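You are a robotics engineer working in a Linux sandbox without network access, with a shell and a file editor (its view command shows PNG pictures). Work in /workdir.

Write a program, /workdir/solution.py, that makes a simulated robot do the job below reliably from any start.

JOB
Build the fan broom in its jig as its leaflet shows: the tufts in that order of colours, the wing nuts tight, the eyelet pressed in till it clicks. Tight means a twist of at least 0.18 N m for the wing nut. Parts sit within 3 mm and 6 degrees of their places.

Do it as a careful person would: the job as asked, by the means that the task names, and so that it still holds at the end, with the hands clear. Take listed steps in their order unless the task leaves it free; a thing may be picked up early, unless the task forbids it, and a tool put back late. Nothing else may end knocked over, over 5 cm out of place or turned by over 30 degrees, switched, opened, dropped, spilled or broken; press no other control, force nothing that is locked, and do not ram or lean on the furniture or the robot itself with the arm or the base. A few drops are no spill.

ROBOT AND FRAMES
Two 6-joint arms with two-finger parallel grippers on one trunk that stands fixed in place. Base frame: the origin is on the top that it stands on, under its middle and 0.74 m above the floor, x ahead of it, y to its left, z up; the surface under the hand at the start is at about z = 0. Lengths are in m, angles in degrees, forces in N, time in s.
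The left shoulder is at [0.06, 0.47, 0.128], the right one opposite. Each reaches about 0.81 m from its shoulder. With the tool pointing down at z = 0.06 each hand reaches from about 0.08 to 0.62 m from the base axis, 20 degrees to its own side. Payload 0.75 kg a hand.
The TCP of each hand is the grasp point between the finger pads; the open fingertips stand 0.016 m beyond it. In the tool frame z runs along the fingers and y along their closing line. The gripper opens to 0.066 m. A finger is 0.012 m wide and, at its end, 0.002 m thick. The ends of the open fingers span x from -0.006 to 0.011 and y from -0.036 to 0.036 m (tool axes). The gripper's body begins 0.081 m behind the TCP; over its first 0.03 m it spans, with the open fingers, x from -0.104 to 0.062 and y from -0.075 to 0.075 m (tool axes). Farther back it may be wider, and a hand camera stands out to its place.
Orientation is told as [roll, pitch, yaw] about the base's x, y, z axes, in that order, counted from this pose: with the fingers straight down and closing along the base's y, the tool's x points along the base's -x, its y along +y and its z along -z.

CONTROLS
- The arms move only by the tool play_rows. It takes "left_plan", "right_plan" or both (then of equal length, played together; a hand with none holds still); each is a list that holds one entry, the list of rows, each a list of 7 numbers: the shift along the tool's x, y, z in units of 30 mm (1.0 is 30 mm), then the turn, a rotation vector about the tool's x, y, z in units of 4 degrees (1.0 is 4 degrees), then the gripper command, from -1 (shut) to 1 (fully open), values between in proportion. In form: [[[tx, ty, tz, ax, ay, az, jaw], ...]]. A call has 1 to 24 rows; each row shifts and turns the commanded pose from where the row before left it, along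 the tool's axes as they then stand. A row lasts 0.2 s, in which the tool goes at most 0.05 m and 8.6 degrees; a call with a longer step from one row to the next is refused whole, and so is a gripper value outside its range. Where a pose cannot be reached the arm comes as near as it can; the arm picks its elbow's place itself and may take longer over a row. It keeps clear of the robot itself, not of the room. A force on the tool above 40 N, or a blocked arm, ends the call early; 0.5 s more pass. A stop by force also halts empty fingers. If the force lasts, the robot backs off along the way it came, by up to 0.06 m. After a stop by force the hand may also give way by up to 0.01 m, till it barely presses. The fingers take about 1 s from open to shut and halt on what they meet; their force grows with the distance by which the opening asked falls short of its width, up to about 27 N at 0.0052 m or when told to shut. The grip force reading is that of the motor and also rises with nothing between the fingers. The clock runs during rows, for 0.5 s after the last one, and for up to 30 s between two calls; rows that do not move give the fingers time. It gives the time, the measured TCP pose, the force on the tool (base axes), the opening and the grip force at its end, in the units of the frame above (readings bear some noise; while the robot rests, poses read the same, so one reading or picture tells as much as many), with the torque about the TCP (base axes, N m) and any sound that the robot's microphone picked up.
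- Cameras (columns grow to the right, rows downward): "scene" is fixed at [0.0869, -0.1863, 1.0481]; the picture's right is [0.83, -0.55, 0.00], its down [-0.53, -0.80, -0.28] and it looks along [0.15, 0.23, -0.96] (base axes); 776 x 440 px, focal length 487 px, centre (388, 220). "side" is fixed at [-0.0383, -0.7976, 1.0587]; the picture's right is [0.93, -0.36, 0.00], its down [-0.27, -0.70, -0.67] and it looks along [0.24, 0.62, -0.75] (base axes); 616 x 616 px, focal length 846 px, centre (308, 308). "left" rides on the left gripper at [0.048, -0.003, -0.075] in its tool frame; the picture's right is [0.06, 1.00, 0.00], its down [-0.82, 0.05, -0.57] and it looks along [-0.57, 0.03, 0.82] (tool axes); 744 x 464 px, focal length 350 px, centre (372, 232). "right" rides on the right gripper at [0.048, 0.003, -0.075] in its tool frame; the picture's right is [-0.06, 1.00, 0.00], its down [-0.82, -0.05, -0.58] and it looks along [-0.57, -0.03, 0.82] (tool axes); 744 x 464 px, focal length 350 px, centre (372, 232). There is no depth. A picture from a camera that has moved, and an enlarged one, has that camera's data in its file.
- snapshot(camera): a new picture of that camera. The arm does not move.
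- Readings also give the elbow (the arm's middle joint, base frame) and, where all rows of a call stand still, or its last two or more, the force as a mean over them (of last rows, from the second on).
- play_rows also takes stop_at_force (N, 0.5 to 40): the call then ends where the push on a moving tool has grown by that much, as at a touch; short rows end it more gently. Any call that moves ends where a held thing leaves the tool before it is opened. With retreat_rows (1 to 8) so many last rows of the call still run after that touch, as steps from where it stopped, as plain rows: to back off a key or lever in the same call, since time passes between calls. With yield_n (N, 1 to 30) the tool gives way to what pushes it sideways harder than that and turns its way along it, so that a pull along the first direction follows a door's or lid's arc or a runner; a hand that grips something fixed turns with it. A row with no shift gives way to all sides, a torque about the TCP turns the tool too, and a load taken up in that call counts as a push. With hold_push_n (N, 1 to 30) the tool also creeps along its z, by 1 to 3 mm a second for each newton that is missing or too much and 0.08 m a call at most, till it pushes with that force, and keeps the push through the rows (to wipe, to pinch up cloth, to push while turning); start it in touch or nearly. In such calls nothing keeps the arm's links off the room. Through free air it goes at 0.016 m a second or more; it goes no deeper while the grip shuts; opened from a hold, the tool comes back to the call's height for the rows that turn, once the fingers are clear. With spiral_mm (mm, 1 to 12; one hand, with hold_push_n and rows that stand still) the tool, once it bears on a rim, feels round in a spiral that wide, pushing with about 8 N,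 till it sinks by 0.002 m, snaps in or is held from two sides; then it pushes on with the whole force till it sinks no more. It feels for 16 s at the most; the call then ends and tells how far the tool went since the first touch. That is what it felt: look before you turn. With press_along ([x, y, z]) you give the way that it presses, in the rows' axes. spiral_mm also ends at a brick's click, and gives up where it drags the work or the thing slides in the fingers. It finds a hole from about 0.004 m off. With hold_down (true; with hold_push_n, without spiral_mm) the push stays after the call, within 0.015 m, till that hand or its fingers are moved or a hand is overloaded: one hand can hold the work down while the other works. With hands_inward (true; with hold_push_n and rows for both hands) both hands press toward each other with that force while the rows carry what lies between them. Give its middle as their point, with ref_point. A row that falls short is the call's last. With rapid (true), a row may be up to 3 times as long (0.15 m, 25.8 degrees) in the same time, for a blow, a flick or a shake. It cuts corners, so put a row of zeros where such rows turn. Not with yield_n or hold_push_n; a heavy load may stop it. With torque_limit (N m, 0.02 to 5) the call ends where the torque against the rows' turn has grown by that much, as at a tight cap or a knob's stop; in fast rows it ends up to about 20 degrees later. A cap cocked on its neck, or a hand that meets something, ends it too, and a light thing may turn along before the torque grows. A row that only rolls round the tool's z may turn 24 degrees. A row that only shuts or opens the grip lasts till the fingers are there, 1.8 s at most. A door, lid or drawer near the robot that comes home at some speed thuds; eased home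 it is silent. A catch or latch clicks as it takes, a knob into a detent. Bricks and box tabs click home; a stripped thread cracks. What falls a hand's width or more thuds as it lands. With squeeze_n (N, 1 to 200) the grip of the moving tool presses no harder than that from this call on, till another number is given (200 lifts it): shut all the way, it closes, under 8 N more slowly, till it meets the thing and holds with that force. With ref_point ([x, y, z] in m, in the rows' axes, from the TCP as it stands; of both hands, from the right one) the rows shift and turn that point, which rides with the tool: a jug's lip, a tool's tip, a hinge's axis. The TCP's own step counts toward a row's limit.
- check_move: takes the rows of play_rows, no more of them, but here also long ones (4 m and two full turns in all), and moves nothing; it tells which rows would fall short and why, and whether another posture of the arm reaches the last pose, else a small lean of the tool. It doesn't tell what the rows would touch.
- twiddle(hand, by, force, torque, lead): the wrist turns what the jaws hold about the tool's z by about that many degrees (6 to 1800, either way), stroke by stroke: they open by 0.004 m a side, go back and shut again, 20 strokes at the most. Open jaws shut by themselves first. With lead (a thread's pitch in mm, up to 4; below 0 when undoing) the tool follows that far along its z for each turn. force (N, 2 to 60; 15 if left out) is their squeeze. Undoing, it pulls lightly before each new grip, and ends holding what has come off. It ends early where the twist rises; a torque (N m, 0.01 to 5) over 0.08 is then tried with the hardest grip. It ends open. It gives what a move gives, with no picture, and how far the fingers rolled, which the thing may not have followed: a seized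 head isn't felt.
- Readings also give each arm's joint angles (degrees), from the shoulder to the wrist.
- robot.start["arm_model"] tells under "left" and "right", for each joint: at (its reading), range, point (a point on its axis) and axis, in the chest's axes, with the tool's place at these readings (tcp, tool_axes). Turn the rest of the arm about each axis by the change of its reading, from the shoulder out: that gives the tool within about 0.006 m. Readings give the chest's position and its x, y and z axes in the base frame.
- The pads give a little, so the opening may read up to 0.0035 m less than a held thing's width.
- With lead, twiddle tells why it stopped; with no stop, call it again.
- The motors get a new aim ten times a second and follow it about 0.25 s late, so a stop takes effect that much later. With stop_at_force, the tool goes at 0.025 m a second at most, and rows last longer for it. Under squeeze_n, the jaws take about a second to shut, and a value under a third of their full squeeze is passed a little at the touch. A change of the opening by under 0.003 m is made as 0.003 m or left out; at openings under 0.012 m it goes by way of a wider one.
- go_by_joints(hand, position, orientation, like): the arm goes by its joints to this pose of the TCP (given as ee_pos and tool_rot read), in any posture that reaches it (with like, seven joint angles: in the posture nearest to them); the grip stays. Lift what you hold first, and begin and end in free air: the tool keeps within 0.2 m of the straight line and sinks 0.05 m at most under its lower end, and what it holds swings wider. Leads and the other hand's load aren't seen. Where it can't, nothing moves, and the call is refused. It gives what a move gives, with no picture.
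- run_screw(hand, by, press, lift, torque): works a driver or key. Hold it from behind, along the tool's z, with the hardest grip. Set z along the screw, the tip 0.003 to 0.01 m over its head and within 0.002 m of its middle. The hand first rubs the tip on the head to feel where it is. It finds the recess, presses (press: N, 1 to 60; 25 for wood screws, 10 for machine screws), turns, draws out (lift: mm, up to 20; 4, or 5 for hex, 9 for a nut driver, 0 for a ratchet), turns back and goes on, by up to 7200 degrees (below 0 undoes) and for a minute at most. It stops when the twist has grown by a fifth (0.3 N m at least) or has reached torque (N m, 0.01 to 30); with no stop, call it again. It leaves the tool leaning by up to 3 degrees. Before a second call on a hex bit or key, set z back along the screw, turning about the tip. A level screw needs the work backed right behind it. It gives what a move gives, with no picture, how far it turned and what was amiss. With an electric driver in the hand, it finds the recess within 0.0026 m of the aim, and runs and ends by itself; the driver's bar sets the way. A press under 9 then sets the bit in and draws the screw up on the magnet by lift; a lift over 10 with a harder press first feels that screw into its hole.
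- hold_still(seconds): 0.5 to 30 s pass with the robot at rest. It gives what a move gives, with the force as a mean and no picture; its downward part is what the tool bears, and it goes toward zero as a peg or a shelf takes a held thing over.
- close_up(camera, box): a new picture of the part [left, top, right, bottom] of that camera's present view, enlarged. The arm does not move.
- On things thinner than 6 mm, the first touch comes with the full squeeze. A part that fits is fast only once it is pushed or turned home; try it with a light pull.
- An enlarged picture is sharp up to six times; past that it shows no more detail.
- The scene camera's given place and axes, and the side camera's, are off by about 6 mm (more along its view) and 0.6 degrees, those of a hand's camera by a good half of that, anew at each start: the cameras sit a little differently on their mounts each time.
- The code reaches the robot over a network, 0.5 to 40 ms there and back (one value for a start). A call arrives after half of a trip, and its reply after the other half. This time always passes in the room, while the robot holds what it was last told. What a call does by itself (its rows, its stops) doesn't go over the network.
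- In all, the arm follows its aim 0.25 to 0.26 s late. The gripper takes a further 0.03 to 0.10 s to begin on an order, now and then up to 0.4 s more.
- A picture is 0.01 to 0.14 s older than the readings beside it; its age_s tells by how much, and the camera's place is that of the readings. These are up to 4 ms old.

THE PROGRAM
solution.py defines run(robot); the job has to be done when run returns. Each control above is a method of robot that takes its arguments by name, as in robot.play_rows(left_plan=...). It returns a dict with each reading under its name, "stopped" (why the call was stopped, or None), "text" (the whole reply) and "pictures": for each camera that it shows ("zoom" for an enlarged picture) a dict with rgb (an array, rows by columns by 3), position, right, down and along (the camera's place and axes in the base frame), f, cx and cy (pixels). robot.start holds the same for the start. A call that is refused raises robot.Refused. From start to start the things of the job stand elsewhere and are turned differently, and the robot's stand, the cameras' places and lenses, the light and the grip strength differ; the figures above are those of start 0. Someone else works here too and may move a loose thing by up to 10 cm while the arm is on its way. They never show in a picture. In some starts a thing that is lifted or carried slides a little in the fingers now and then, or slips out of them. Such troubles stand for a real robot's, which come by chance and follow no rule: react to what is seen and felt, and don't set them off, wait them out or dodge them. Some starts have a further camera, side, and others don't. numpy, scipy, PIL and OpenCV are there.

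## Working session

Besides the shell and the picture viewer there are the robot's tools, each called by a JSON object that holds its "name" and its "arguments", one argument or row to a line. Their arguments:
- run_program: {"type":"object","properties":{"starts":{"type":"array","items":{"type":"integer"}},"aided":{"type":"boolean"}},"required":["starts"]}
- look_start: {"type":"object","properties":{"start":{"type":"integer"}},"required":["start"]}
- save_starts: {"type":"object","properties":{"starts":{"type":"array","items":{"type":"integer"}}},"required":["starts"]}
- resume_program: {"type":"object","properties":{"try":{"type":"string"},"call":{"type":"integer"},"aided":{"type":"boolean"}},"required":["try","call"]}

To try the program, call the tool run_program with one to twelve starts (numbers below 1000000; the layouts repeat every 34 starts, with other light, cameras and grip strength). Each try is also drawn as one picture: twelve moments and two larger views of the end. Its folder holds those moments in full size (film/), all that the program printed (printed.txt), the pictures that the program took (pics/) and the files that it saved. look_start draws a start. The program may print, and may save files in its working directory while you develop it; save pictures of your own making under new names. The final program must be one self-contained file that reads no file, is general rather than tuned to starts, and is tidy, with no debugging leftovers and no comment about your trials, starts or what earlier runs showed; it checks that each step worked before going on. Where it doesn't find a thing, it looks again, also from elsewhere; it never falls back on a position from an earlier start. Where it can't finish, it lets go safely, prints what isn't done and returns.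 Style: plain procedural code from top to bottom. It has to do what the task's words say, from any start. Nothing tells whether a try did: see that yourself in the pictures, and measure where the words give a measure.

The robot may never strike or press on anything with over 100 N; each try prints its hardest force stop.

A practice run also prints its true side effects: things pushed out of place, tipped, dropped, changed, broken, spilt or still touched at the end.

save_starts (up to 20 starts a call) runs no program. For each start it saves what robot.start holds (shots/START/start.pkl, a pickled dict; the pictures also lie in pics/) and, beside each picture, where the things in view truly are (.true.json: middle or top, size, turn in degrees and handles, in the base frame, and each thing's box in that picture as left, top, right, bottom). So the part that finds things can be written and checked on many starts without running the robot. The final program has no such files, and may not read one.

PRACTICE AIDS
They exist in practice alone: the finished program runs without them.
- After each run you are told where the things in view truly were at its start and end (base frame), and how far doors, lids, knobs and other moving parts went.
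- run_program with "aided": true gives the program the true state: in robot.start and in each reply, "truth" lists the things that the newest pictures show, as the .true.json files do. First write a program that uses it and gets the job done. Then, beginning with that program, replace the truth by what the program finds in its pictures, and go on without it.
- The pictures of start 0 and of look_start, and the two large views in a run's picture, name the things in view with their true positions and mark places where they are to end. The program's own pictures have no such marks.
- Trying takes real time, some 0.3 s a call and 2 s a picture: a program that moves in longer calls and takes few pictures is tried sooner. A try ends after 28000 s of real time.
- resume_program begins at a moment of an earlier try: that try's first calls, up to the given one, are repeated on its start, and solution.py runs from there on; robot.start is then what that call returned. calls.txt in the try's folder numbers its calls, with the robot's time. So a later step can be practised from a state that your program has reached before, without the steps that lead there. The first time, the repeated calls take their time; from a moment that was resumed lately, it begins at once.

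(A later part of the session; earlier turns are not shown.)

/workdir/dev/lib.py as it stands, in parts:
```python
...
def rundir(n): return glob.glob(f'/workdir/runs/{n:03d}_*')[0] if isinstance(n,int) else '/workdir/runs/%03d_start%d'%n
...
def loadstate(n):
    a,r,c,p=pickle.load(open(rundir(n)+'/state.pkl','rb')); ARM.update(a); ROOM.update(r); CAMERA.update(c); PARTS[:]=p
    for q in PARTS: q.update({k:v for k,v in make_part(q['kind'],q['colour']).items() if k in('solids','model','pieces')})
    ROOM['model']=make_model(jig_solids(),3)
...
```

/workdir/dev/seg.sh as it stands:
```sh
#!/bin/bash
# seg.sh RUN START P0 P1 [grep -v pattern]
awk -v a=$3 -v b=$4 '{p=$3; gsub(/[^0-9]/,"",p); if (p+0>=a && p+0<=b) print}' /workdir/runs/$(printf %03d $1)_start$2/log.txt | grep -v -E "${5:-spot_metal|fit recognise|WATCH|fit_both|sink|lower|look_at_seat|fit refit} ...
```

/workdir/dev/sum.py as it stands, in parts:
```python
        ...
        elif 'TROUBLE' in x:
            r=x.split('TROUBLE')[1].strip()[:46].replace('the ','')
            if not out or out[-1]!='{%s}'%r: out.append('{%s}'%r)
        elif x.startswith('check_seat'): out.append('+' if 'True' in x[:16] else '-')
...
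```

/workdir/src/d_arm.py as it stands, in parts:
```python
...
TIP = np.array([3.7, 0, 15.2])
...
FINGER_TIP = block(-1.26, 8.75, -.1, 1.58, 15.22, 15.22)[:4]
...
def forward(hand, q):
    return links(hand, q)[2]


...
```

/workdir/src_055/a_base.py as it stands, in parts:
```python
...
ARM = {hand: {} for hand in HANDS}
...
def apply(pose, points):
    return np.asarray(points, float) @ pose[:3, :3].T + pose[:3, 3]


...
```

{"name": "run_program", "arguments": {
  "starts": [157,158,159,160,161,163,164,166,167,169,170,171],
  "aided": true
}}

```text
start 157: the program ran to its end; ended at 1445 s after 1624 calls; force stops 0; side effects: none; picture: runs/056_start157/film.png
truly, at the start (base frame, m): green bound tuft middle [0.387, 0.137, 0.007], turned 178.0 degrees; red bound tuft middle [0.474, 0.281, 0.007], turned -90.0 degrees; yellow bound tuft middle [0.17, 0.279, 0.007], turned -69.0 degrees; blue bound tuft middle [0.153, 0.017, 0.007], turned -75.0 degrees; yellow bound tuft middle [0.562, 0.259, 0.007], turned -85.0 degrees; red bound tuft middle [0.296, 0.259, 0.007], turned -87.0 degrees; green bound tuft middle [0.382, 0.298, 0.007], turned -86.0 degrees; clamp bar middle [0.302, -0.417, 0.005], turned 128.0 degrees; washer middle [0.51, -0.205, 0.013], turned -90.0 degrees; washer middle [0.51, -0.26, 0.013], turned -90.0 degrees; washer middle [0.51, -0.315, 0.013], turned -90.0 degrees; wing nut middle [0.468, -0.325, 0.007], turned 72.0 degrees; wing nut middle [0.544, -0.109, 0.007], turned 10.0 degrees; wing nut middle [0.229, -0.268, 0.007], turned -35.0 degrees; hanging eyelet middle [0.241, -0.117, 0.011], turned 97.0 degrees; broom stock middle [0.385, -0.125, 0.033], turned -90.0 degrees
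truly, at the end (base frame, m): green bound tuft middle [0.387, 0.137, 0.007], turned 178.0 degrees; red bound tuft middle [0.474, 0.281, 0.007], turned -90.0 degrees; yellow bound tuft middle [0.17, 0.279, 0.007], turned -69.0 degrees; blue bound tuft middle [0.153, 0.017, 0.007], turned -75.0 degrees; yellow bound tuft middle [0.562, 0.259, 0.007], turned -85.0 degrees; red bound tuft middle [0.296, 0.259, 0.007], turned -87.0 degrees; green bound tuft middle [0.382, 0.298, 0.007], turned -86.0 degrees; clamp bar middle [0.385, -0.053, 0.038], turned -90.0 degrees; washer middle [0.303, -0.063, 0.044], turned -129.0 degrees; washer middle [0.468, -0.063, 0.044], turned 158.0 degrees; washer middle [0.385, -0.055, 0.044], turned 116.0 degrees; wing nut middle [0.468, -0.063, 0.061], turned -91.0 degrees; wing nut middle [0.302, -0.063, 0.061], turned 105.0 degrees; wing nut middle [0.385, -0.055, 0.061], turned 15.0 degrees; hanging eyelet middle [0.241, -0.117, 0.011], turned 97.0 degrees; top flange middle [0.375, -0.74, 0.009], turned -90.0 degrees
Not done: blue tuft, yellow tuft, yellow tuft, red tuft, red tuft, green tuft, green tuft, nut, nut, nut, eyelet; test.

start 158: the program ran to its end; ended at 1288 s after 1272 calls; force stops 0; side effects: none; picture: runs/056_start158/film.png
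truly, at the start (base frame, m): green bound tuft middle [0.333, 0.317, 0.007], turned -92.0 degrees; red bound tuft middle [0.477, 0.441, 0.007], turned 95.0 degrees; yellow bound tuft middle [0.125, 0.153, 0.007], turned -142.0 degrees; blue bound tuft middle [0.404, 0.399, 0.007], turned -92.0 degrees; yellow bound tuft middle [0.614, 0.351, 0.007], turned 50.0 degrees; red bound tuft middle [0.272, 0.358, 0.007], turned -93.0 degrees; green bound tuft middle [0.319, 0.182, 0.007], turned -177.0 degrees; clamp bar middle [0.296, -0.413, 0.005], turned -94.0 degrees; washer middle [0.51, -0.155, 0.013], turned -90.0 degrees; washer middle [0.511, -0.216, 0.013], turned -87.0 degrees; washer middle [0.513, -0.261, 0.013], turned -91.0 degrees; wing nut middle [0.193, -0.206, 0.007], turned -78.0 degrees; wing nut middle [0.109, -0.074, 0.007], turned 159.0 degrees; wing nut middle [0.455, -0.336, 0.007], turned -169.0 degrees; hanging eyelet middle [0.167, -0.018, 0.011], turned -90.0 degrees; broom stock middle [0.385, -0.075, 0.033], turned -90.0 degrees
truly, at the end (base frame, m): green bound tuft middle [0.333, 0.317, 0.007], turned -92.0 degrees; red bound tuft middle [0.477, 0.441, 0.007], turned 95.0 degrees; yellow bound tuft middle [0.125, 0.153, 0.007], turned -142.0 degrees; blue bound tuft middle [0.404, 0.399, 0.007], turned -92.0 degrees; yellow bound tuft middle [0.614, 0.351, 0.007], turned 50.0 degrees; red bound tuft middle [0.272, 0.358, 0.007], turned -93.0 degrees; green bound tuft middle [0.319, 0.182, 0.007], turned -177.0 degrees; clamp bar middle [0.384, -0.004, 0.038], turned -90.0 degrees; washer middle [0.385, -0.007, 0.044], turned 111.0 degrees; washer middle [0.303, -0.014, 0.044], turned 82.0 degrees; washer middle [0.467, -0.015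, 0.044], turned -96.0 degrees; wing nut middle [0.468, -0.015, 0.061], turned 75.0 degrees; wing nut middle [0.303, -0.014, 0.061], turned 60.0 degrees; wing nut middle [0.385, -0.007, 0.061], turned 135.0 degrees; hanging eyelet middle [0.167, -0.018, 0.011], turned -90.0 degrees; top flange middle [0.375, -0.69, 0.009], turned -90.0 degrees
Not done: blue tuft, yellow tuft, yellow tuft, red tuft, red tuft, green tuft, green tuft, nut, nut, nut, eyelet; test.

start 159: the program ran to its end; ended at 1362 s after 1501 calls; force stops 0; side effects: none; picture: runs/056_start159/film.png
truly, at the start (base frame, m): green bound tuft middle [0.281, 0.274, 0.007], turned -90.0 degrees; red bound tuft middle [0.518, 0.292, 0.007], turned 127.0 degrees; yellow bound tuft middle [-0.001, 0.18, 0.007], turned -156.0 degrees; blue bound tuft middle [0.403, 0.29, 0.007], turned -90.0 degrees; yellow bound tuft middle [0.204, 0.125, 0.007], turned -5.0 degrees; red bound tuft middle [0.163, 0.277, 0.007], turned -103.0 degrees; green bound tuft middle [0.336, 0.253, 0.007], turned -88.0 degrees; clamp bar middle [0.571, -0.415, 0.005], turned -57.0 degrees; washer middle [0.46, -0.205, 0.013], turned -90.0 degrees; washer middle [0.46, -0.26, 0.013], turned -90.0 degrees; washer middle [0.46, -0.315, 0.013], turned -90.0 degrees; wing nut middle [0.278, -0.325, 0.007], turned -93.0 degrees; wing nut middle [0.149, -0.031, 0.007], turned 99.0 degrees; wing nut middle [0.175, -0.118, 0.007], turned 83.0 degrees; hanging eyelet middle [0.333, -0.411, 0.011], turned -166.0 degrees; broom stock middle [0.335, -0.125, 0.033], turned -90.0 degrees
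truly, at the end (base frame, m): green bound tuft middle [0.441, 0.003, 0.027], turned -127.0 degrees; red bound tuft middle [0.264, 0.022, 0.027], turned -66.0 degrees; yellow bound tuft middle [0.373, 0.034, 0.027], turned -102.0 degrees; blue bound tuft middle [0.337, 0.038, 0.027], turned -90.0 degrees; yellow bound tuft middle [0.299, 0.034, 0.027], turned -78.0 degrees; red bound tuft middle [0.408, 0.022, 0.027], turned -114.0 degrees; green bound tuft middle [0.231, 0.003, 0.027], turned -54.0 degrees; clamp bar middle [0.337, -0.054, 0.039], turned -90.0 degrees; washer middle [0.253, -0.064, 0.044], turned -139.0 degrees; washer middle [0.419, -0.065, 0.044], turned 40.0 degrees; washer middle [0.336, -0.057, 0.044], turned 37.0 degrees; wing nut middle [0.418, -0.065, 0.061], turned 60.0 degrees; wing nut middle [0.336, -0.057, 0.061], turned 120.0 degrees; wing nut middle [0.175, -0.118, 0.007], turned 83.0 degrees; hanging eyelet middle [0.333, -0.411, 0.011], turned -166.0 degrees; top flange middle [0.325, -0.74, 0.009], turned -90.0 degrees
Not done: nut, nut, nut, eyelet; test.

start 160: the program ran to its end; ended at 1215 s after 1175 calls; force stops 0; side effects: none; picture: runs/056_start160/film.png
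truly, at the start (base frame, m): green bound tuft middle [0.252, 0.372, 0.007], turned -83.0 degrees; red bound tuft middle [0.457, 0.18, 0.007], turned -167.0 degrees; yellow bound tuft middle [0.085, 0.315, 0.007], turned -168.0 degrees; blue bound tuft middle [0.455, 0.352, 0.007], turned -96.0 degrees; yellow bound tuft middle [0.606, 0.357, 0.007], turned -179.0 degrees; red bound tuft middle [0.122, 0.056, 0.007], turned 91.0 degrees; green bound tuft middle [0.358, 0.334, 0.007], turned -118.0 degrees; clamp bar middle [0.187, -0.311, 0.005], turned -125.0 degrees; washer middle [0.51, -0.155, 0.013], turned -90.0 degrees; washer middle [0.511, -0.206, 0.013], turned -86.0 degrees; washer middle [0.51, -0.265, 0.013], turned -90.0 degrees; wing nut middle [0.191, -0.107, 0.007], turned 131.0 degrees; wing nut middle [0.222, -0.04, 0.007], turned -19.0 degrees; wing nut middle [0.141, -0.167, 0.007], turned 72.0 degrees; hanging eyelet middle [0.545, 0.049, 0.011], turned -64.0 degrees; broom stock middle [0.385, -0.075, 0.033], turned -90.0 degrees
truly, at the end (base frame, m): green bound tuft middle [0.252, 0.372, 0.007], turned -83.0 degrees; red bound tuft middle [0.457, 0.18, 0.007], turned -167.0 degrees; yellow bound tuft middle [0.085, 0.315, 0.007], turned -168.0 degrees; blue bound tuft middle [0.455, 0.352, 0.007], turned -96.0 degrees; yellow bound tuft middle [0.606, 0.357, 0.007], turned -179.0 degrees; red bound tuft middle [0.122, 0.056, 0.007], turned 91.0 degrees; green bound tuft middle [0.358, 0.334, 0.007], turned -118.0 degrees; clamp bar middle [0.385, -0.004, 0.038], turned -90.0 degrees; washer middle [0.302, -0.014, 0.044], turned -117.0 degrees; washer middle [0.384, -0.006, 0.044], turned -136.0 degrees; washer middle [0.467, -0.014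, 0.044], turned -112.0 degrees; wing nut middle [0.302, -0.014, 0.061], turned -105.0 degrees; wing nut middle [0.467, -0.014, 0.061], turned 44.0 degrees; wing nut middle [0.385, -0.006, 0.061], turned 90.0 degrees; hanging eyelet middle [0.384, -0.174, 0.03], turned -20.0 degrees; top flange middle [0.375, -0.69, 0.009], turned -90.0 degrees
Not done: blue tuft, yellow tuft, yellow tuft, red tuft, red tuft, green tuft, green tuft, nut, nut, nut, eyelet; test.

start 161: the program ran to its end; ended at 1246 s after 1319 calls; force stops 1, the hardest at 40 N; side effects: none; picture: runs/056_start161/film.png
truly, at the start (base frame, m): green bound tuft middle [0.34, 0.337, 0.007], turned -69.0 degrees; red bound tuft middle [0.505, 0.323, 0.007], turned -89.0 degrees; yellow bound tuft middle [0.137, 0.289, 0.007], turned 28.0 degrees; blue bound tuft middle [0.438, 0.348, 0.007], turned -88.0 degrees; yellow bound tuft middle [0.632, 0.378, 0.007], turned -157.0 degrees; red bound tuft middle [0.347, 0.193, 0.007], turned -163.0 degrees; green bound tuft middle [0.127, 0.104, 0.007], turned 117.0 degrees; clamp bar middle [0.365, -0.422, 0.005], turned -178.0 degrees; washer middle [0.512, -0.161, 0.013], turned -90.0 degrees; washer middle [0.51, -0.21, 0.013], turned -90.0 degrees; washer middle [0.51, -0.265, 0.013], turned -90.0 degrees; wing nut middle [0.193, -0.285, 0.007], turned -154.0 degrees; wing nut middle [0.291, -0.222, 0.007], turned -14.0 degrees; wing nut middle [0.257, -0.272, 0.007], turned -16.0 degrees; hanging eyelet middle [0.237, -0.04, 0.011], turned -128.0 degrees; broom stock middle [0.385, -0.075, 0.033], turned -90.0 degrees
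truly, at the end (base frame, m): green bound tuft middle [0.34, 0.337, 0.007], turned -69.0 degrees; red bound tuft middle [0.505, 0.323, 0.007], turned -89.0 degrees; yellow bound tuft middle [0.137, 0.289, 0.007], turned 28.0 degrees; blue bound tuft middle [0.438, 0.348, 0.007], turned -88.0 degrees; yellow bound tuft middle [0.632, 0.378, 0.007], turned -157.0 degrees; red bound tuft middle [0.347, 0.193, 0.007], turned -163.0 degrees; green bound tuft middle [0.127, 0.104, 0.007], turned 117.0 degrees; clamp bar middle [0.384, -0.005, 0.038], turned -90.0 degrees; washer middle [0.302, -0.014, 0.044], turned -53.0 degrees; washer middle [0.384, -0.007, 0.044], turned -54.0 degrees; washer middle [0.467, -0.013, 0.044], turned 21.0 degrees; wing nut middle [0.302, -0.014, 0.061], turned 165.0 degrees; wing nut middle [0.384, -0.007, 0.061], turned -60.0 degrees; wing nut middle [0.467, -0.014, 0.061], turned -44.0 degrees; hanging eyelet middle [0.237, -0.04, 0.011], turned -128.0 degrees; top flange middle [0.375, -0.69, 0.009], turned -90.0 degrees
Not done: blue tuft, yellow tuft, yellow tuft, red tuft, red tuft, green tuft, green tuft, nut, nut, nut, eyelet; test.

start 163: the program ran to its end; ended at 1091 s after 2221 calls; force stops 0; side effects: none; picture: runs/056_start163/film.png
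truly, at the start (base frame, m): green bound tuft middle [0.281, 0.274, 0.007], turned -90.0 degrees; red bound tuft middle [0.373, 0.117, 0.007], turned -180.0 degrees; yellow bound tuft middle [0.137, 0.251, 0.007], turned -70.0 degrees; blue bound tuft middle [0.432, 0.295, 0.007], turned -97.0 degrees; yellow bound tuft middle [0.56, 0.337, 0.007], turned 116.0 degrees; red bound tuft middle [0.183, 0.092, 0.007], turned 22.0 degrees; green bound tuft middle [0.343, 0.299, 0.007], turned -86.0 degrees; clamp bar middle [0.508, -0.384, 0.005], turned -14.0 degrees; washer middle [0.461, -0.211, 0.013], turned -95.0 degrees; washer middle [0.46, -0.26, 0.013], turned -90.0 degrees; washer middle [0.46, -0.315, 0.013], turned -90.0 degrees; wing nut middle [0.249, -0.313, 0.007], turned 80.0 degrees; wing nut middle [0.059, -0.231, 0.007], turned 132.0 degrees; wing nut middle [0.158, 0.005, 0.007], turned 119.0 degrees; hanging eyelet middle [0.133, -0.197, 0.011], turned -169.0 degrees; broom stock middle [0.335, -0.125, 0.033], turned -90.0 degrees
truly, at the end (base frame, m): green bound tuft middle [0.281, 0.274, 0.007], turned -90.0 degrees; red bound tuft middle [0.373, 0.117, 0.007], turned -180.0 degrees; yellow bound tuft middle [0.137, 0.251, 0.007], turned -70.0 degrees; blue bound tuft middle [0.432, 0.295, 0.007], turned -97.0 degrees; yellow bound tuft middle [0.56, 0.337, 0.007], turned 116.0 degrees; red bound tuft middle [0.182, 0.097, 0.007], turned 19.0 degrees; green bound tuft middle [0.343, 0.299, 0.007], turned -86.0 degrees; clamp bar middle [0.336, -0.052, 0.038], turned -90.0 degrees; washer middle [0.418, -0.063, 0.044], turned -36.0 degrees; washer middle [0.253, -0.061, 0.044], turned -25.0 degrees; washer middle [0.336, -0.055, 0.044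], turned -157.0 degrees; wing nut middle [0.336, -0.055, 0.061], turned 165.0 degrees; wing nut middle [0.071, -0.001, 0.007], turned 62.0 degrees; wing nut middle [0.418, -0.063, 0.061], turned 180.0 degrees; hanging eyelet middle [0.334, -0.223, 0.03], turned -108.0 degrees; top flange middle [0.325, -0.74, 0.009], turned -90.0 degrees
Not done: blue tuft, yellow tuft, yellow tuft, red tuft, red tuft, green tuft, green tuft, nut, nut, nut, eyelet; test.

start 164: the program ran to its end; ended at 1192 s after 1058 calls; force stops 1, the hardest at 46 N; side effects: none; picture: runs/056_start164/film.png
truly, at the start (base frame, m): green bound tuft middle [0.281, 0.274, 0.007], turned -90.0 degrees; red bound tuft middle [0.404, 0.201, 0.007], turned 86.0 degrees; yellow bound tuft middle [0.034, 0.149, 0.007], turned 96.0 degrees; blue bound tuft middle [0.178, 0.131, 0.007], turned -9.0 degrees; yellow bound tuft middle [0.456, 0.394, 0.007], turned 52.0 degrees; red bound tuft middle [0.168, 0.299, 0.007], turned -74.0 degrees; green bound tuft middle [0.335, 0.274, 0.007], turned -90.0 degrees; clamp bar middle [0.25, -0.352, 0.005], turned 22.0 degrees; washer middle [0.46, -0.205, 0.013], turned -90.0 degrees; washer middle [0.459, -0.276, 0.013], turned -88.0 degrees; washer middle [0.46, -0.315, 0.013], turned -90.0 degrees; wing nut middle [0.162, -0.067, 0.007], turned -104.0 degrees; wing nut middle [0.469, -0.133, 0.007], turned 60.0 degrees; wing nut middle [0.041, -0.167, 0.007], turned -31.0 degrees; hanging eyelet middle [0.358, -0.417, 0.011], turned 85.0 degrees; broom stock middle [0.335, -0.125, 0.033], turned -90.0 degrees
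truly, at the end (base frame, m): green bound tuft middle [0.281, 0.274, 0.007], turned -90.0 degrees; red bound tuft middle [0.404, 0.201, 0.007], turned 86.0 degrees; yellow bound tuft middle [0.034, 0.149, 0.007], turned 96.0 degrees; blue bound tuft middle [0.178, 0.131, 0.007], turned -9.0 degrees; yellow bound tuft middle [0.456, 0.394, 0.007], turned 52.0 degrees; red bound tuft middle [0.168, 0.299, 0.007], turned -74.0 degrees; green bound tuft middle [0.335, 0.274, 0.007], turned -90.0 degrees; clamp bar middle [0.336, -0.053, 0.038], turned -90.0 degrees; washer middle [0.336, -0.056, 0.044], turned -27.0 degrees; washer middle [0.418, -0.063, 0.044], turned 7.0 degrees; washer middle [0.253, -0.063, 0.044], turned 146.0 degrees; wing nut middle [0.253, -0.063, 0.061], turned -61.0 degrees; wing nut middle [0.418, -0.064, 0.061], turned 180.0 degrees; wing nut middle [0.335, -0.056, 0.061], turned -30.0 degrees; hanging eyelet middle [0.335, -0.224, 0.03], turned -131.0 degrees; top flange middle [0.325, -0.74, 0.009], turned -90.0 degrees
Not done: blue tuft, yellow tuft, yellow tuft, red tuft, red tuft, green tuft, green tuft, nut, nut, nut, eyelet; test.

start 166: the program ran to its end; ended at 1247 s after 1587 calls; force stops 0; side effects: none; picture: runs/056_start166/film.png
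truly, at the start (base frame, m): green bound tuft middle [0.234, 0.296, 0.007], turned -99.0 degrees; red bound tuft middle [0.446, 0.222, 0.007], turned -94.0 degrees; yellow bound tuft middle [0.093, 0.195, 0.007], turned 141.0 degrees; blue bound tuft middle [0.389, 0.274, 0.007], turned -90.0 degrees; yellow bound tuft middle [0.583, 0.273, 0.007], turned -27.0 degrees; red bound tuft middle [0.304, 0.141, 0.007], turned 6.0 degrees; green bound tuft middle [0.329, 0.299, 0.007], turned -95.0 degrees; clamp bar middle [0.417, -0.452, 0.005], turned 39.0 degrees; washer middle [0.461, -0.212, 0.013], turned -95.0 degrees; washer middle [0.46, -0.26, 0.013], turned -90.0 degrees; washer middle [0.46, -0.315, 0.013], turned -90.0 degrees; wing nut middle [0.165, -0.041, 0.007], turned -51.0 degrees; wing nut middle [0.179, -0.098, 0.007], turned 84.0 degrees; wing nut middle [0.091, -0.211, 0.007], turned 86.0 degrees; hanging eyelet middle [0.15, -0.169, 0.011], turned 70.0 degrees; broom stock middle [0.335, -0.125, 0.033], turned -90.0 degrees
truly, at the end (base frame, m): green bound tuft middle [0.234, 0.296, 0.007], turned -99.0 degrees; red bound tuft middle [0.446, 0.222, 0.007], turned -94.0 degrees; yellow bound tuft middle [0.093, 0.195, 0.007], turned 141.0 degrees; blue bound tuft middle [0.389, 0.274, 0.007], turned -90.0 degrees; yellow bound tuft middle [0.583, 0.273, 0.007], turned -27.0 degrees; red bound tuft middle [0.304, 0.141, 0.007], turned 6.0 degrees; green bound tuft middle [0.329, 0.299, 0.007], turned -95.0 degrees; clamp bar middle [0.336, -0.055, 0.038], turned -89.0 degrees; washer middle [0.336, -0.057, 0.044], turned -5.0 degrees; washer middle [0.418, -0.064, 0.044], turned 159.0 degrees; washer middle [0.253, -0.065, 0.044],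 turned 159.0 degrees; wing nut middle [0.335, -0.057, 0.061], turned -75.0 degrees; wing nut middle [0.418, -0.064, 0.061], turned 75.0 degrees; wing nut middle [0.253, -0.065, 0.061], turned -150.0 degrees; hanging eyelet middle [0.335, -0.226, 0.03], turned -157.0 degrees; top flange middle [0.325, -0.74, 0.009], turned -90.0 degrees
Not done: blue tuft, yellow tuft, yellow tuft, red tuft, red tuft, green tuft, green tuft, nut, nut, nut, eyelet; test.

start 167: the program ran to its end; ended at 1338 s after 1080 calls; force stops 1, the hardest at 46 N; side effects: br clamp is still touched; picture: runs/056_start167/film.png
truly, at the start (base frame, m): green bound tuft middle [0.34, 0.349, 0.007], turned -84.0 degrees; red bound tuft middle [0.478, 0.344, 0.007], turned -89.0 degrees; yellow bound tuft middle [0.1, 0.185, 0.007], turned -116.0 degrees; blue bound tuft middle [0.414, 0.311, 0.007], turned -84.0 degrees; yellow bound tuft middle [0.601, 0.344, 0.007], turned 66.0 degrees; red bound tuft middle [0.255, 0.332, 0.007], turned -73.0 degrees; green bound tuft middle [0.277, 0.196, 0.007], turned 3.0 degrees; clamp bar middle [0.387, -0.406, 0.005], turned 149.0 degrees; washer middle [0.51, -0.155, 0.013], turned -90.0 degrees; washer middle [0.51, -0.21, 0.013], turned -90.0 degrees; washer middle [0.508, -0.267, 0.013], turned -88.0 degrees; wing nut middle [0.526, -0.064, 0.007], turned -11.0 degrees; wing nut middle [0.195, -0.026, 0.007], turned -160.0 degrees; wing nut middle [0.308, -0.242, 0.007], turned -147.0 degrees; hanging eyelet middle [0.184, -0.122, 0.011], turned 46.0 degrees; broom stock middle [0.385, -0.075, 0.033], turned -90.0 degrees
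truly, at the end (base frame, m): green bound tuft middle [0.34, 0.349, 0.007], turned -84.0 degrees; red bound tuft middle [0.478, 0.344, 0.007], turned -89.0 degrees; yellow bound tuft middle [0.1, 0.185, 0.007], turned -116.0 degrees; blue bound tuft middle [0.414, 0.311, 0.007], turned -84.0 degrees; yellow bound tuft middle [0.601, 0.344, 0.007], turned 66.0 degrees; red bound tuft middle [0.255, 0.332, 0.007], turned -73.0 degrees; green bound tuft middle [0.277, 0.196, 0.007], turned 3.0 degrees; clamp bar middle [0.385, -0.001, 0.038], turned -90.0 degrees; washer middle [0.426, -0.043, 0.013], turned -29.0 degrees; washer middle [0.313, -0.085, 0.022], turned -126.0 degrees; wing nut middle [0.526, -0.064, 0.007], turned -11.0 degrees; wing nut middle [0.195, -0.026, 0.007], turned -160.0 degrees; wing nut middle [0.308, -0.242, 0.007], turned -147.0 degrees; hanging eyelet middle [0.184, -0.122, 0.011], turned 46.0 degrees; broom stock middle [0.385, -0.073, 0.033], turned -90.0 degrees; leaflet middle [0.663, -0.034, 0.133], turned -91.0 degrees
capped

start 169: the program ran to its end; ended at 1300 s after 1051 calls; force stops 0; side effects: none; picture: runs/056_start169/film.png
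truly, at the start (base frame, m): green bound tuft middle [0.322, 0.37, 0.007], turned -85.0 degrees; red bound tuft middle [0.5, 0.32, 0.007], turned -88.0 degrees; yellow bound tuft middle [0.194, 0.316, 0.007], turned -144.0 degrees; blue bound tuft middle [0.439, 0.324, 0.007], turned -90.0 degrees; yellow bound tuft middle [0.644, 0.366, 0.007], turned -124.0 degrees; red bound tuft middle [0.161, 0.069, 0.007], turned 26.0 degrees; green bound tuft middle [0.385, 0.324, 0.007], turned -90.0 degrees; clamp bar middle [0.466, -0.406, 0.005], turned 176.0 degrees; washer middle [0.511, -0.166, 0.013], turned -88.0 degrees; washer middle [0.507, -0.225, 0.013], turned -91.0 degrees; washer middle [0.51, -0.265, 0.013], turned -90.0 degrees; wing nut middle [0.185, -0.086, 0.007], turned -156.0 degrees; wing nut middle [0.288, -0.328, 0.007], turned 23.0 degrees; wing nut middle [0.331, -0.443, 0.007], turned 22.0 degrees; hanging eyelet middle [0.569, -0.348, 0.011], turned -73.0 degrees; broom stock middle [0.385, -0.075, 0.033], turned -90.0 degrees
truly, at the end (base frame, m): green bound tuft middle [0.322, 0.37, 0.007], turned -85.0 degrees; red bound tuft middle [0.5, 0.32, 0.007], turned -88.0 degrees; yellow bound tuft middle [0.194, 0.316, 0.007], turned -144.0 degrees; blue bound tuft middle [0.439, 0.324, 0.007], turned -90.0 degrees; yellow bound tuft middle [0.644, 0.366, 0.007], turned -124.0 degrees; red bound tuft middle [0.161, 0.069, 0.007], turned 26.0 degrees; green bound tuft middle [0.385, 0.324, 0.007], turned -90.0 degrees; clamp bar middle [0.384, -0.005, 0.038], turned -90.0 degrees; washer middle [0.302, -0.015, 0.044], turned -37.0 degrees; washer middle [0.385, -0.008, 0.044], turned -167.0 degrees; washer middle [0.467, -0.015, 0.044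], turned -171.0 degrees; wing nut middle [0.302, -0.015, 0.061], turned 0.0 degrees; wing nut middle [0.384, -0.007, 0.061], turned 90.0 degrees; wing nut middle [0.467, -0.015, 0.061], turned -105.0 degrees; hanging eyelet middle [0.384, -0.176, 0.03], turned 113.0 degrees; top flange middle [0.375, -0.69, 0.009], turned -90.0 degrees
Not done: blue tuft, yellow tuft, yellow tuft, red tuft, red tuft, green tuft, green tuft, nut, nut, nut, eyelet; test.

start 170: the program ran to its end; ended at 1428 s after 1506 calls; force stops 0; side effects: br nut2 is still touched; picture: runs/056_start170/film.png
truly, at the start (base frame, m): green bound tuft middle [0.311, 0.245, 0.007], turned 174.0 degrees; red bound tuft middle [0.452, 0.36, 0.007], turned -94.0 degrees; yellow bound tuft middle [0.131, 0.218, 0.007], turned 93.0 degrees; blue bound tuft middle [0.389, 0.374, 0.007], turned -90.0 degrees; yellow bound tuft middle [0.545, 0.387, 0.007], turned -101.0 degrees; red bound tuft middle [0.277, 0.397, 0.007], turned -91.0 degrees; green bound tuft middle [0.335, 0.374, 0.007], turned -90.0 degrees; clamp bar middle [0.251, -0.31, 0.005], turned -88.0 degrees; washer middle [0.46, -0.105, 0.013], turned -90.0 degrees; washer middle [0.46, -0.16, 0.013], turned -90.0 degrees; washer middle [0.459, -0.205, 0.013], turned -94.0 degrees; wing nut middle [0.135, 0.074, 0.007], turned 103.0 degrees; wing nut middle [0.411, -0.309, 0.007], turned -142.0 degrees; wing nut middle [0.189, -0.013, 0.007], turned 151.0 degrees; hanging eyelet middle [0.316, -0.199, 0.011], turned 12.0 degrees; broom stock middle [0.335, -0.025, 0.033], turned -90.0 degrees
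truly, at the end (base frame, m): green bound tuft middle [0.311, 0.245, 0.007], turned 174.0 degrees; red bound tuft middle [0.452, 0.36, 0.007], turned -94.0 degrees; yellow bound tuft middle [0.131, 0.218, 0.007], turned 93.0 degrees; blue bound tuft middle [0.389, 0.374, 0.007], turned -90.0 degrees; yellow bound tuft middle [0.545, 0.387, 0.007], turned -101.0 degrees; red bound tuft middle [0.277, 0.397, 0.007], turned -91.0 degrees; green bound tuft middle [0.335, 0.374, 0.007], turned -90.0 degrees; clamp bar middle [0.336, 0.045, 0.038], turned -91.0 degrees; washer middle [0.335, 0.043, 0.044], turned -83.0 degrees; washer middle [0.253, 0.037, 0.044], turned -83.0 degrees; wing nut middle [0.418, 0.035, 0.061], turned -90.0 degrees; wing nut middle [0.336, 0.043, 0.061], turned -30.0 degrees; wing nut middle [0.253, 0.037, 0.061], turned 121.0 degrees; hanging eyelet middle [0.316, -0.199, 0.011], turned 12.0 degrees; broom stock middle [0.335, -0.025, 0.033], turned -91.0 degrees; leaflet middle [0.61, 0.026, 0.133], turned -92.0 degrees
capped

start 171: the program ran to its end; ended at 1637 s after 2156 calls; force stops 0; side effects: none; picture: runs/056_start171/film.png
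truly, at the start (base frame, m): green bound tuft middle [0.145, -0.019, 0.007], turned 112.0 degrees; red bound tuft middle [0.442, 0.343, 0.007], turned -90.0 degrees; yellow bound tuft middle [0.048, 0.223, 0.007], turned 96.0 degrees; blue bound tuft middle [0.389, 0.374, 0.007], turned -90.0 degrees; yellow bound tuft middle [0.557, 0.451, 0.007], turned -139.0 degrees; red bound tuft middle [0.152, 0.232, 0.007], turned 120.0 degrees; green bound tuft middle [0.25, 0.317, 0.007], turned -90.0 degrees; clamp bar middle [0.331, -0.403, 0.005], turned -138.0 degrees; washer middle [0.46, -0.105, 0.013], turned -90.0 degrees; washer middle [0.46, -0.16, 0.013], turned -90.0 degrees; washer middle [0.461, -0.199, 0.013], turned -88.0 degrees; wing nut middle [0.17, -0.174, 0.007], turned -84.0 degrees; wing nut middle [0.345, -0.171, 0.007], turned -161.0 degrees; wing nut middle [0.034, -0.109, 0.007], turned -168.0 degrees; hanging eyelet middle [0.558, -0.198, 0.011], turned -141.0 degrees; broom stock middle [0.335, -0.025, 0.033], turned -90.0 degrees
truly, at the end (base frame, m): green bound tuft middle [0.441, 0.103, 0.027], turned -127.0 degrees; red bound tuft middle [0.408, 0.122, 0.027], turned -115.0 degrees; yellow bound tuft middle [0.373, 0.134, 0.027], turned -102.0 degrees; blue bound tuft middle [0.337, 0.138, 0.027], turned -91.0 degrees; yellow bound tuft middle [0.3, 0.134, 0.027], turned -79.0 degrees; red bound tuft middle [0.264, 0.123, 0.027], turned -66.0 degrees; green bound tuft middle [0.231, 0.104, 0.027], turned -54.0 degrees; clamp bar middle [0.335, 0.045, 0.039], turned -90.0 degrees; washer middle [0.417, 0.035, 0.044], turned -63.0 degrees; washer middle [0.46, -0.16, 0.013], turned -90.0 degrees; washer middle [0.463, -0.161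, 0.016], turned -29.0 degrees; wing nut middle [0.17, -0.174, 0.007], turned -84.0 degrees; wing nut middle [0.345, -0.171, 0.007], turned -161.0 degrees; wing nut middle [0.034, -0.109, 0.007], turned -168.0 degrees; hanging eyelet middle [0.558, -0.198, 0.011], turned -141.0 degrees; leaflet middle [0.595, 0.067, 0.133], turned -92.0 degrees
capped
```

```bash
cd /workdir; sed -i "s/out.append('{%s}'%r)/out.append('{%s}'%r) if 'did not get there' not in r or 'DROP' not in str(out[-1]) else None/; s/r=x.split('TROUBLE')\[1\].strip()\[:46\].replace('the ','')/r=x.split('TROUBLE')[1].strip()[:46].replace('the ',''); r='DROP' if r.startswith('drop') else r.replace('was not where it had been seen','moved').replace('slipped out of fingers','slip').replace('washer ','').replace('nut ','')/" dev/sum.py; MAX=800 python3 dev/sum.py 56; grep -H RESULT runs/056*/log.txt | grep -v " ok$" | cut -c1-150
```

```text
== 157 S cR@24+ wR@34{DROP}SI wR@41{DROP}SI wR@52~+ wR@62{DROP}SI wR@69{DROP}{slip}SI wR@75+ wR@85{moved}SI wR@95{DROP}SI wR@113{DROP}{slip}-SI- wL@128+ nr@138 nR@143+ nr@153 nr@158 nR@163{DROP}SI nr@176 nr@181 nR@186+ nwr@196{DROP}{slip}SI nwr@211~~ nl@216{fingers missed nut} nr@218{moved}SI nr@222 nR@227+ real 2690 s
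== 158 S cR@32{DROP}SI cR@38+ wR@48{DROP}{slip}SI wR@63{DROP}SI wR@70~+ wR@80{DROP}SI wR@100~+ wR@110{DROP}{slip}-SI wL@127? wL@128{DROP}SI wL@135+ nr@145{DROP}{slip}SI nr@149 nl@154 nR@159+ nr@169? nr@170{DROP}SI nr@184 nL@189+ nl@199 nL@204{DROP}{slip}SI nL@219+ real 2534 s
== 159 S BL@27+ YL@36+ YL@45+ RL@54+ RL@63{red tuft moved}SI RL@67x+ GL@80+ GL@89+ cR@98{DROP}SI cR@104+ wR@114{DROP}{slip}-SI wR@131{DROP}SI wR@139+ wR@149{DROP}SI wR@157{DROP}SI wR@165+ wR@175{moved}SI wR@181? wR@182{DROP}{slip}SI wR@189+ nr@199 nR@204+ nl@214? nl@215<thud>{DROP}SI nr@220 nr@225 nL@230+ real 2546 s
== 160 S cR@22{DROP}{clamp slip}SI cR@27{right arm did not get there: stopped in ro}SI cR@33+ wR@43+ wR@53{DROP}{slip}-SI wL@64{DROP}{slip}-SI- wL@81~+ wR@91+ nr@101? nr@102{DROP}SI nr@117 nr@122 nR@127+ nr@137? nr@138 nR@143+ nl@153? nl@154{DROP}SI nr@167 nr@172 nR@177+ el@187? el@188## eR@193+ real 2371 s
== 161 S cR@54{DROP}{clamp slip}SI cR@59+ wR@69{DROP}SI wR@85{DROP}SI wR@92~+ wR@102? wR@103{DROP}SI wR@120+ wR@130~+ nr@140{DROP}SI nwr@148 nl@153[ the force on the tool pa]{fingers missed nut} nr@155{moved}SI nl@158 nL@163+ nr@173{DROP}SI nr@178 nl@183 nL@188+ nr@198 nR@203{DROP}SI nR@208+ real 2540 s
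== 163 S cR@35+ wR@45+ wR@55{DROP}{slip}+ wR@63{DROP}SI wR@71{DROP}SI wL@79~+ nl@89{DROP}SI nwl@96u{sits askew in fingers} nwl@99? nwr@100 nr@105{fingers missed nut} nr@107{moved}SI nr@110 nR@115+ nr@125 nR@130+ nr@140<thud>{DROP}SI{no plan ([73, 0, 7], -118, 90) cpu 2.8}{lies where no hand can take it}SI{no plan ([74, 0, 7], -118, 90) cpu 2.7}{lies where no hand can take it}SI{no plan ([73, 0, 7], -118, 90) cpu 3.2}{lies where no hand can take it}SI{no plan ([73, 0, 7], -118, 90) cpu 2.3}{lies where no hand can take it}SI{no plan ([73, 0, 7], -118, 90) cpu 2.8}{lies where no hand can take it}SI{no plan ([74, 0, 7], -118, 90) cpu 2.7}{lies where no hand can take it}SI{no plan ([74, 0, 7], -118, 90) cpu 2.4}{lies where no hand can take it}SI{no plan ([73, 0, 7], -118, 90)}{lies where no hand can t
== 164 S cR@26{DROP}SI cR@32+ wR@42+ wR@52+ wR@62{DROP}{slip}SI wR@69+ nr@79 nr@84{DROP}SI nr@89 nR@94+ nr@104{moved}SI nr@107[ the force on the tool pa]{fingers missed nut} nr@109{DROP}{slip}SI nr@113 nr@118 nR@123+ nr@133 nR@138{DROP}SI nR@153+ eR@163{DROP}SI eR@170{DROP}SI er@177 eR@182+ real 2391 s
== 166 S cR@24{DROP}SI cR@30~+ wR@40+ wR@50{DROP}SI wR@57{DROP}{slip}SI wR@73+ wR@83{DROP}SI wR@100{DROP}SI wR@107+ nr@117 nR@122+ nr@132{DROP}SI nr@137 nR@142+ nr@152 nR@157<thud>{DROP}SI nR@169+ eR@179{DROP}SI eR@184{DROP}SI el@207 eR@212+ real 2538 s
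== 167 S cR@53+ wR@63+ wR@73{DROP}SI wR@81<thud>{DROP}-SI wR@88{fingers missed washer} wR@90{fingers missed washer} wR@92[ the force on the tool pa]{fingers missed washer} wR@94{fingers missed washer} wR@96?{no plan ([423, -42, 9], 155, 15)}{lies where no hand can take it}SI wR@109{fingers missed washer} wR@111{fingers missed washer} wR@113{fingers missed washer}{no plan ([428, -43, 13], -31, 0) cpu 3.1}{lies where no hand can take it}SI wL@147+ wR@157{DROP}SI wR@174{DROP}SI wR@183{fingers missed washer}{no plan ([427, -43, 13], -45, 0) cpu 5.4}{lies where no hand can take it}SI{no plan ([427, -43, 13], -1, 0) cpu 3.9}{lies where no hand can take it}SI wR@271?{no plan ([427, -43, 12], -28, 35) cpu 3.1}{lies where no hand can take it}SI wR@316{fingers missed washer} wR@318{fingers missed washer} w
== 169 S cR@40+ wR@50{DROP}SI wR@66+ wR@76+ wR@86+ nr@96{slip}SI nr@101{DROP}SI nr@106 nr@111 nR@116x+ nr@131 nL@136{DROP}-SI nR@157+ nr@167 nR@172{DROP}{slip}-SI nL@193+ eR@203{DROP}SI eR@232+ real 2674 s
== 170 S cR@25+ wR@35{DROP}{slip}-SI wR@48+ wR@58{DROP}SI wL@65~{DROP}SI wL@72+ wR@82{moved}SI wR@108~{DROP}SI wL@115{DROP}SI wR@122~+ nl@132{DROP}SI nL@144+ nr@154? nr@155 nL@160{DROP}{slip}-SI nL@187+ nwr@197? nl@198 nl@203 nL@208{DROP}SI nwl@217 nr@222 nR@227{time} real 2901 s
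== 171 S BL@20{blue tuft slip}SI BL@25+ YL@34+ YL@43+ RL@52+ RL@61+ GL@70+ GL@79+ cR@88{right arm did not get there: stopped in ro}SI cR@92+ wR@102{DROP}SI wR@109{DROP}SI wR@126{fingers missed washer} wR@128+ wR@138{moved}SI{no plan ([348, 107, 4], 80, 18) cpu 2.2}{lies where no hand can take it}SI wR@198{moved}SI{no plan ([455, 37, 3], 10, 11) cpu 2.7}{lies where no hand can take it}SI{no plan ([352, 112, 8], 90, 43) cpu 2.2}{lies where no hand can take it}{time} real 2901 s
runs/056_start163/log.txt:[2168 t1025 p167] RESULT nut drops 1 149 s the nut lies where no hand can take it
```

```bash
cd /workdir; for a in "161 153 155" "164 107 109" "157 216 218" "163 105 107"; do set -- $a; echo "== $1"; W=200 dev/seg.sh 56 $1 $2 $3 'spot_metal|fit_both|bring|sink|scan|WATCH' | tail -n +2 | head -9; done
```

```text
== 161
[613 p153] fit refit nut 0.90 155 [ -2.2 -0.2 -0.5 0.2 -15.6 0. ]
[613 p153] find_again ([108, -185, 7], -180, 90)
[649 p153] plan ===== nut ([108, -185, 7], -180, 90) left rest [190. -6.] w36/50 lean 40,40 cost 0 cpu 6.7
[657 p154] recognise nut 1.57 [ 108. -185. 7.]
[657 p154] fit refit nut 0.91 193 [ 2.1 1.2 -1.4 0.3 -0.4 0.3]
[657 p154] find_again ([110, -184, 7], -180, 90)
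[663 p155] fit refit nut 0.85 226 [-0.2 0.2 -1.3 0.5 -0.5 0.1]
[663 p155] fit refit nut 0.85 226 [-0.2 0.2 -1.3 0.5 -0.5 0. ]
[669 p155] STOP stopped in row 1 (left hand): the force on the tool passed its limit at 40 N (the readings are from after the ['play_rows', 'play_rows', 'play']
== 164
[508 p107] search True [('nut', ([-28, -159, 7], -25, 90))] cpu 2.4
[508 p107] inspect ([-28, -159, 7], -25, 90) [0.28 0.96 0. ] [('err', [4, -2, 0], -26.0, 90)]
[529 p107] plan ===== nut ([-28, -159, 7], -25, 90) right rest [ 330. -553.] w36/50 lean 34,45 cost 0 cpu 8.0
[533 p108] recognise nut 1.62 [ -28. -159. 7.]
[533 p108] fit refit nut 0.96 170 [-2.8 1. 3.9 0.6 0.8 0.2]
[533 p108] find_again ([-31, -158, 7], -25, 90)
[536 p109] fit refit nut 0.94 231 [-0.1 -0.2 3.6 0.6 0.9 0.1]
[536 p109] fit refit nut 0.96 234 [-0.1 -0.2 3.6 0.6 0.9 0.1]
[542 p109] STOP stopped in row 1 (right hand): the force on the tool passed its limit at 46 N (the readings are from after the ['play_rows', 'play_rows', 'play']
== 157
[1318 p216] fit refit nut 0.81 125 [ -2.5 1.7 -3. 0. -14.8 2.3]
[1318 p216] find_again ([109, -193, 7], -178, 90)
[1367 p216] plan ===== nut ([109, -193, 7], -178, 90) left rest [ 50. 164.] w36/50 lean 40,40 cost 0 cpu 7.3
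[1374 p217] recognise nut 1.59 [ 109. -193. 7.]
[1374 p217] fit refit nut 0.94 201 [ 1.6 -1.5 -0.5 0.3 -0.4 0.8]
[1374 p217] find_again ([111, -194, 7], -178, 90)
[1377 p218] fit refit nut 0.90 237 [ 0.3 0.1 -0.5 0.4 -0.3 -0.1]
[1377 p218] fit refit nut 0.90 235 [ 0.3 0.1 -0.5 0.4 -0.3 -0.1]
[1388 p218] pick TROUBLE the fingers missed the nut
== 163
[1021 p105] fit refit nut 0.69 85 [-2. -1.9 -0.3 7.4 -7.1 0.5]
[1021 p105] find_again ([188, -154, 7], -140, 90)
[1023 p105] plan ===== nut ([188, -154, 7], -140, 90) right rest [ 530. -513.] w36/50 lean 34,45 cost 0 cpu 8.4
[1027 p106] recognise nut 1.60 [ 188. -154. 7.]
[1027 p106] fit refit nut 0.91 159 [-1.2 -0.3 -0.8 0.1 0.2 0.3]
[1027 p106] find_again ([187, -154, 7], -140, 90)
[1031 p107] fit refit nut 0.87 208 [ 0.4 0.1 -0.7 -0. 0.1 -0.1]
[1031 p107] fit refit nut 0.87 207 [ 0.4 0.1 -0.7 -0. 0.2 -0.1]
[1041 p107] pick TROUBLE the fingers missed the nut
```

```bash
cd /workdir/dev; cat > /tmp/s.py <<'E'
def story(run,a,b):
    loadstate(run); C=pickle.load(open(rundir(run)+'/calls.pkl','rb')); M=list(pickle.load(open(rundir(run)+'/moments.pkl','rb')).values())
    for i in range(a,b):
        c=C[i]
        if 'close_on' not in c[6] or c[0]!='play_rows': continue
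        hand=c[3][0]; q,s=c[2][hand]; T=forward(hand,q+ARM[hand]['offsets']); w=min(M,key=lambda m:abs(m[3]-i-1))[0][hand]['width']
        lo=[apply(T,(FINGER_TIP+(0,w/2,0))*(1,sd,1))[:,2].min() for sd in(1,-1)]
        print(i,[x for x in c[6] if x not in('play_rows','play','glide','close_on','pick','bring')][:2],apply(T,TIP).round(1),'low',np.round(lo,1),'w %.1f'%w,np.array(c[5][hand][:3]).round(),(s-q).round(1))
for st,a,b in((161,663,672),(164,536,545),(157,1377,1388),(163,1031,1041)): story((56,st),a,b); print()
E
./py < /tmp/s.py
```

```text
663 ['jaws'] [ 111.5 -182.4   31.6] low [28.3 28.3] w 50.0 [ 0. -8. -4.] [-0.  -2.3 -0.3 -0.2  0.1  0.1]
664 ['slide'] [ 110.2 -182.3    8.2] low [5.2 4.8] w 50.0 [1. 1. 3.] [ 0.1 -0.5 -0.1 -0.2 -0.5  0. ]
665 ['settle'] [ 110.2 -182.4    5.4] low [2.4 2. ] w 50.0 [ 1. -3.  4.] [ 0.1 -0.4 -0.1 -0.1 -0.2  0.2]
666 ['slide', 'touch_down'] [ 110.2 -182.5    2.9] low [-0.1 -0.6] w 50.0 [-0.  3.  6.] [ 0.2 -0.3 -0.1 -0.4 -0.4  0.5]
667 ['slide', 'touch_down'] [ 110.3 -182.9    2.9] low [-0.1 -0.5] w 50.0 [0. 6. 8.] [ 0.2 -0.1 -0.1 -0.5 -0.3  0.6]
668 ['jaws'] [ 101.2 -185.3    3.5] low [0.2 0.2] w 8.2 [ 1. -6.  0.] [-0.7 -0.2 -0.1 -0.2  0.4 -0.1]

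536 ['jaws'] [ -31.3 -159.5   32.1] low [29.1 29.4] w 50.1 [ 2. -2.  1.] [ 0.1  0.2 -0.8 -0.7 -0.1  0.7]
537 ['slide'] [ -31.6 -159.4   12.6] low [ 9.2 10.3] w 50.1 [1. 0. 3.] [ 0.  -0.1 -0.1  0.1 -0.2 -0.2]
538 ['settle'] [ -32.3 -159.6    9.2] low [5.8 6.8] w 50.1 [-1. -1.  4.] [ 0.1 -0.1  0.  -0.7 -0.1  0.7]
539 ['slide', 'touch_down'] [ -33.1 -159.3    7.7] low [4.2 5.4] w 50.6 [ 0. -7. 13.] [ 0.1  0.2  0.2 -1.2 -0.3  1.1]
540 ['slide', 'touch_down'] [ -33.3 -159.1    7.6] low [4.1 5.4] w 51.0 [ -1. -13.  21.] [-0.3  0.6  0.1 -1.  -0.5  1. ]
541 ['jaws'] [ -28.2 -160.1    7.4] low [4.3 4.7] w 39.5 [ 1. -0.  1.] [-0.1  0.6 -0.3 -0.4 -1.2  0.8]

1377 ['jaws'] [ 110.  -193.2   31.9] low [28.6 28.7] w 50.0 [-2. 14.  1.] [-0.1 -0.5 -0.7 -0.4 -0.2  0.4]
1378 ['slide'] [ 111.7 -191.6    9.3] low [6.2 5.8] w 50.0 [1. 0. 4.] [-0.  -0.3 -0.2  0.2 -0.5 -0.4]
1379 ['settle'] [ 110.8 -192.2    7.3] low [4.3 3.9] w 50.0 [-1.  3.  2.] [ 0.  -0.2 -0.5 -0.2 -0.5  0.4]
1380 ['settle'] [ 112.1 -192.2    7. ] low [4.  3.6] w 50.0 [1. 3. 4.] [ 0.1 -0.3 -0.4  0.6 -0.5 -0.6]
1381 ['settle'] [ 112.3 -192.7    7. ] low [3.9 3.5] w 50.0 [ 1. -3.  2.] [-0.1 -0.3 -0.2  0.7 -0.3 -0.8]
1382 ['slide', 'touch_down'] [ 111.1 -191.7    3.3] low [ 0.2 -0.1] w 50.0 [2. 4. 8.] [ 0.  -0.1 -0.5  0.1 -0.2 -0.1]
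1383 ['slide', 'touch_down'] [ 111.1 -192.8    3.7] low [0.7 0.3] w 50.0 [ 0. 10.  4.] [-0.  -0.1 -0.8  0.1 -0.5  0.1]
1384 ['jaws'] [ 105.6 -194.2    3.3] low [0.1 0. ] w 9.2 [-0.  8.  3.] [-0.5 -0.2 -0.8  0.4 -0.1 -0.5]

1031 ['jaws'] [ 185.  -152.7   30.1] low [27.3 27.1] w 49.9 [0. 2. 1.] [-0.1 -0.5 -0.1 -0.3  0.2 -0.2]
1032 ['slide'] [ 185.4 -151.7    7. ] low [4.1 4.1] w 49.9 [1. 2. 3.] [-0.2 -0.3 -0.3 -0.2  0.2  0.1]
1033 ['settle'] [ 185.2 -152.4    5. ] low [2.3 2. ] w 49.9 [-1. -7.  1.] [-0.1 -0.2 -0.6 -0.4 -0.1  0.1]
1034 ['settle'] [ 185.5 -152.4    4.9] low [2.2 1.9] w 49.9 [-1. -6.  2.] [-0.1 -0.3 -0.7 -0.3 -0.   0.1]
1035 ['slide', 'touch_down'] [ 185.8 -150.9    3.4] low [0.5 0.6] w 50.2 [-1.  3.  7.] [ 0.  -0.1  0.  -0.3 -0.3  0.2]
1036 ['slide', 'touch_down'] [ 185.8 -150.8    3.4] low [0.5 0.6] w 50.2 [-1.  3. 11.] [-0.1  0.2  0.1 -0.1 -0.6  0.3]
1037 ['jaws'] [ 179.  -151.4    3.2] low [0.3 0.3] w 0.0 [-6. -4. 15.] [-1.1  0.3 -0.2 -0.5 -0.8  0.3]
```

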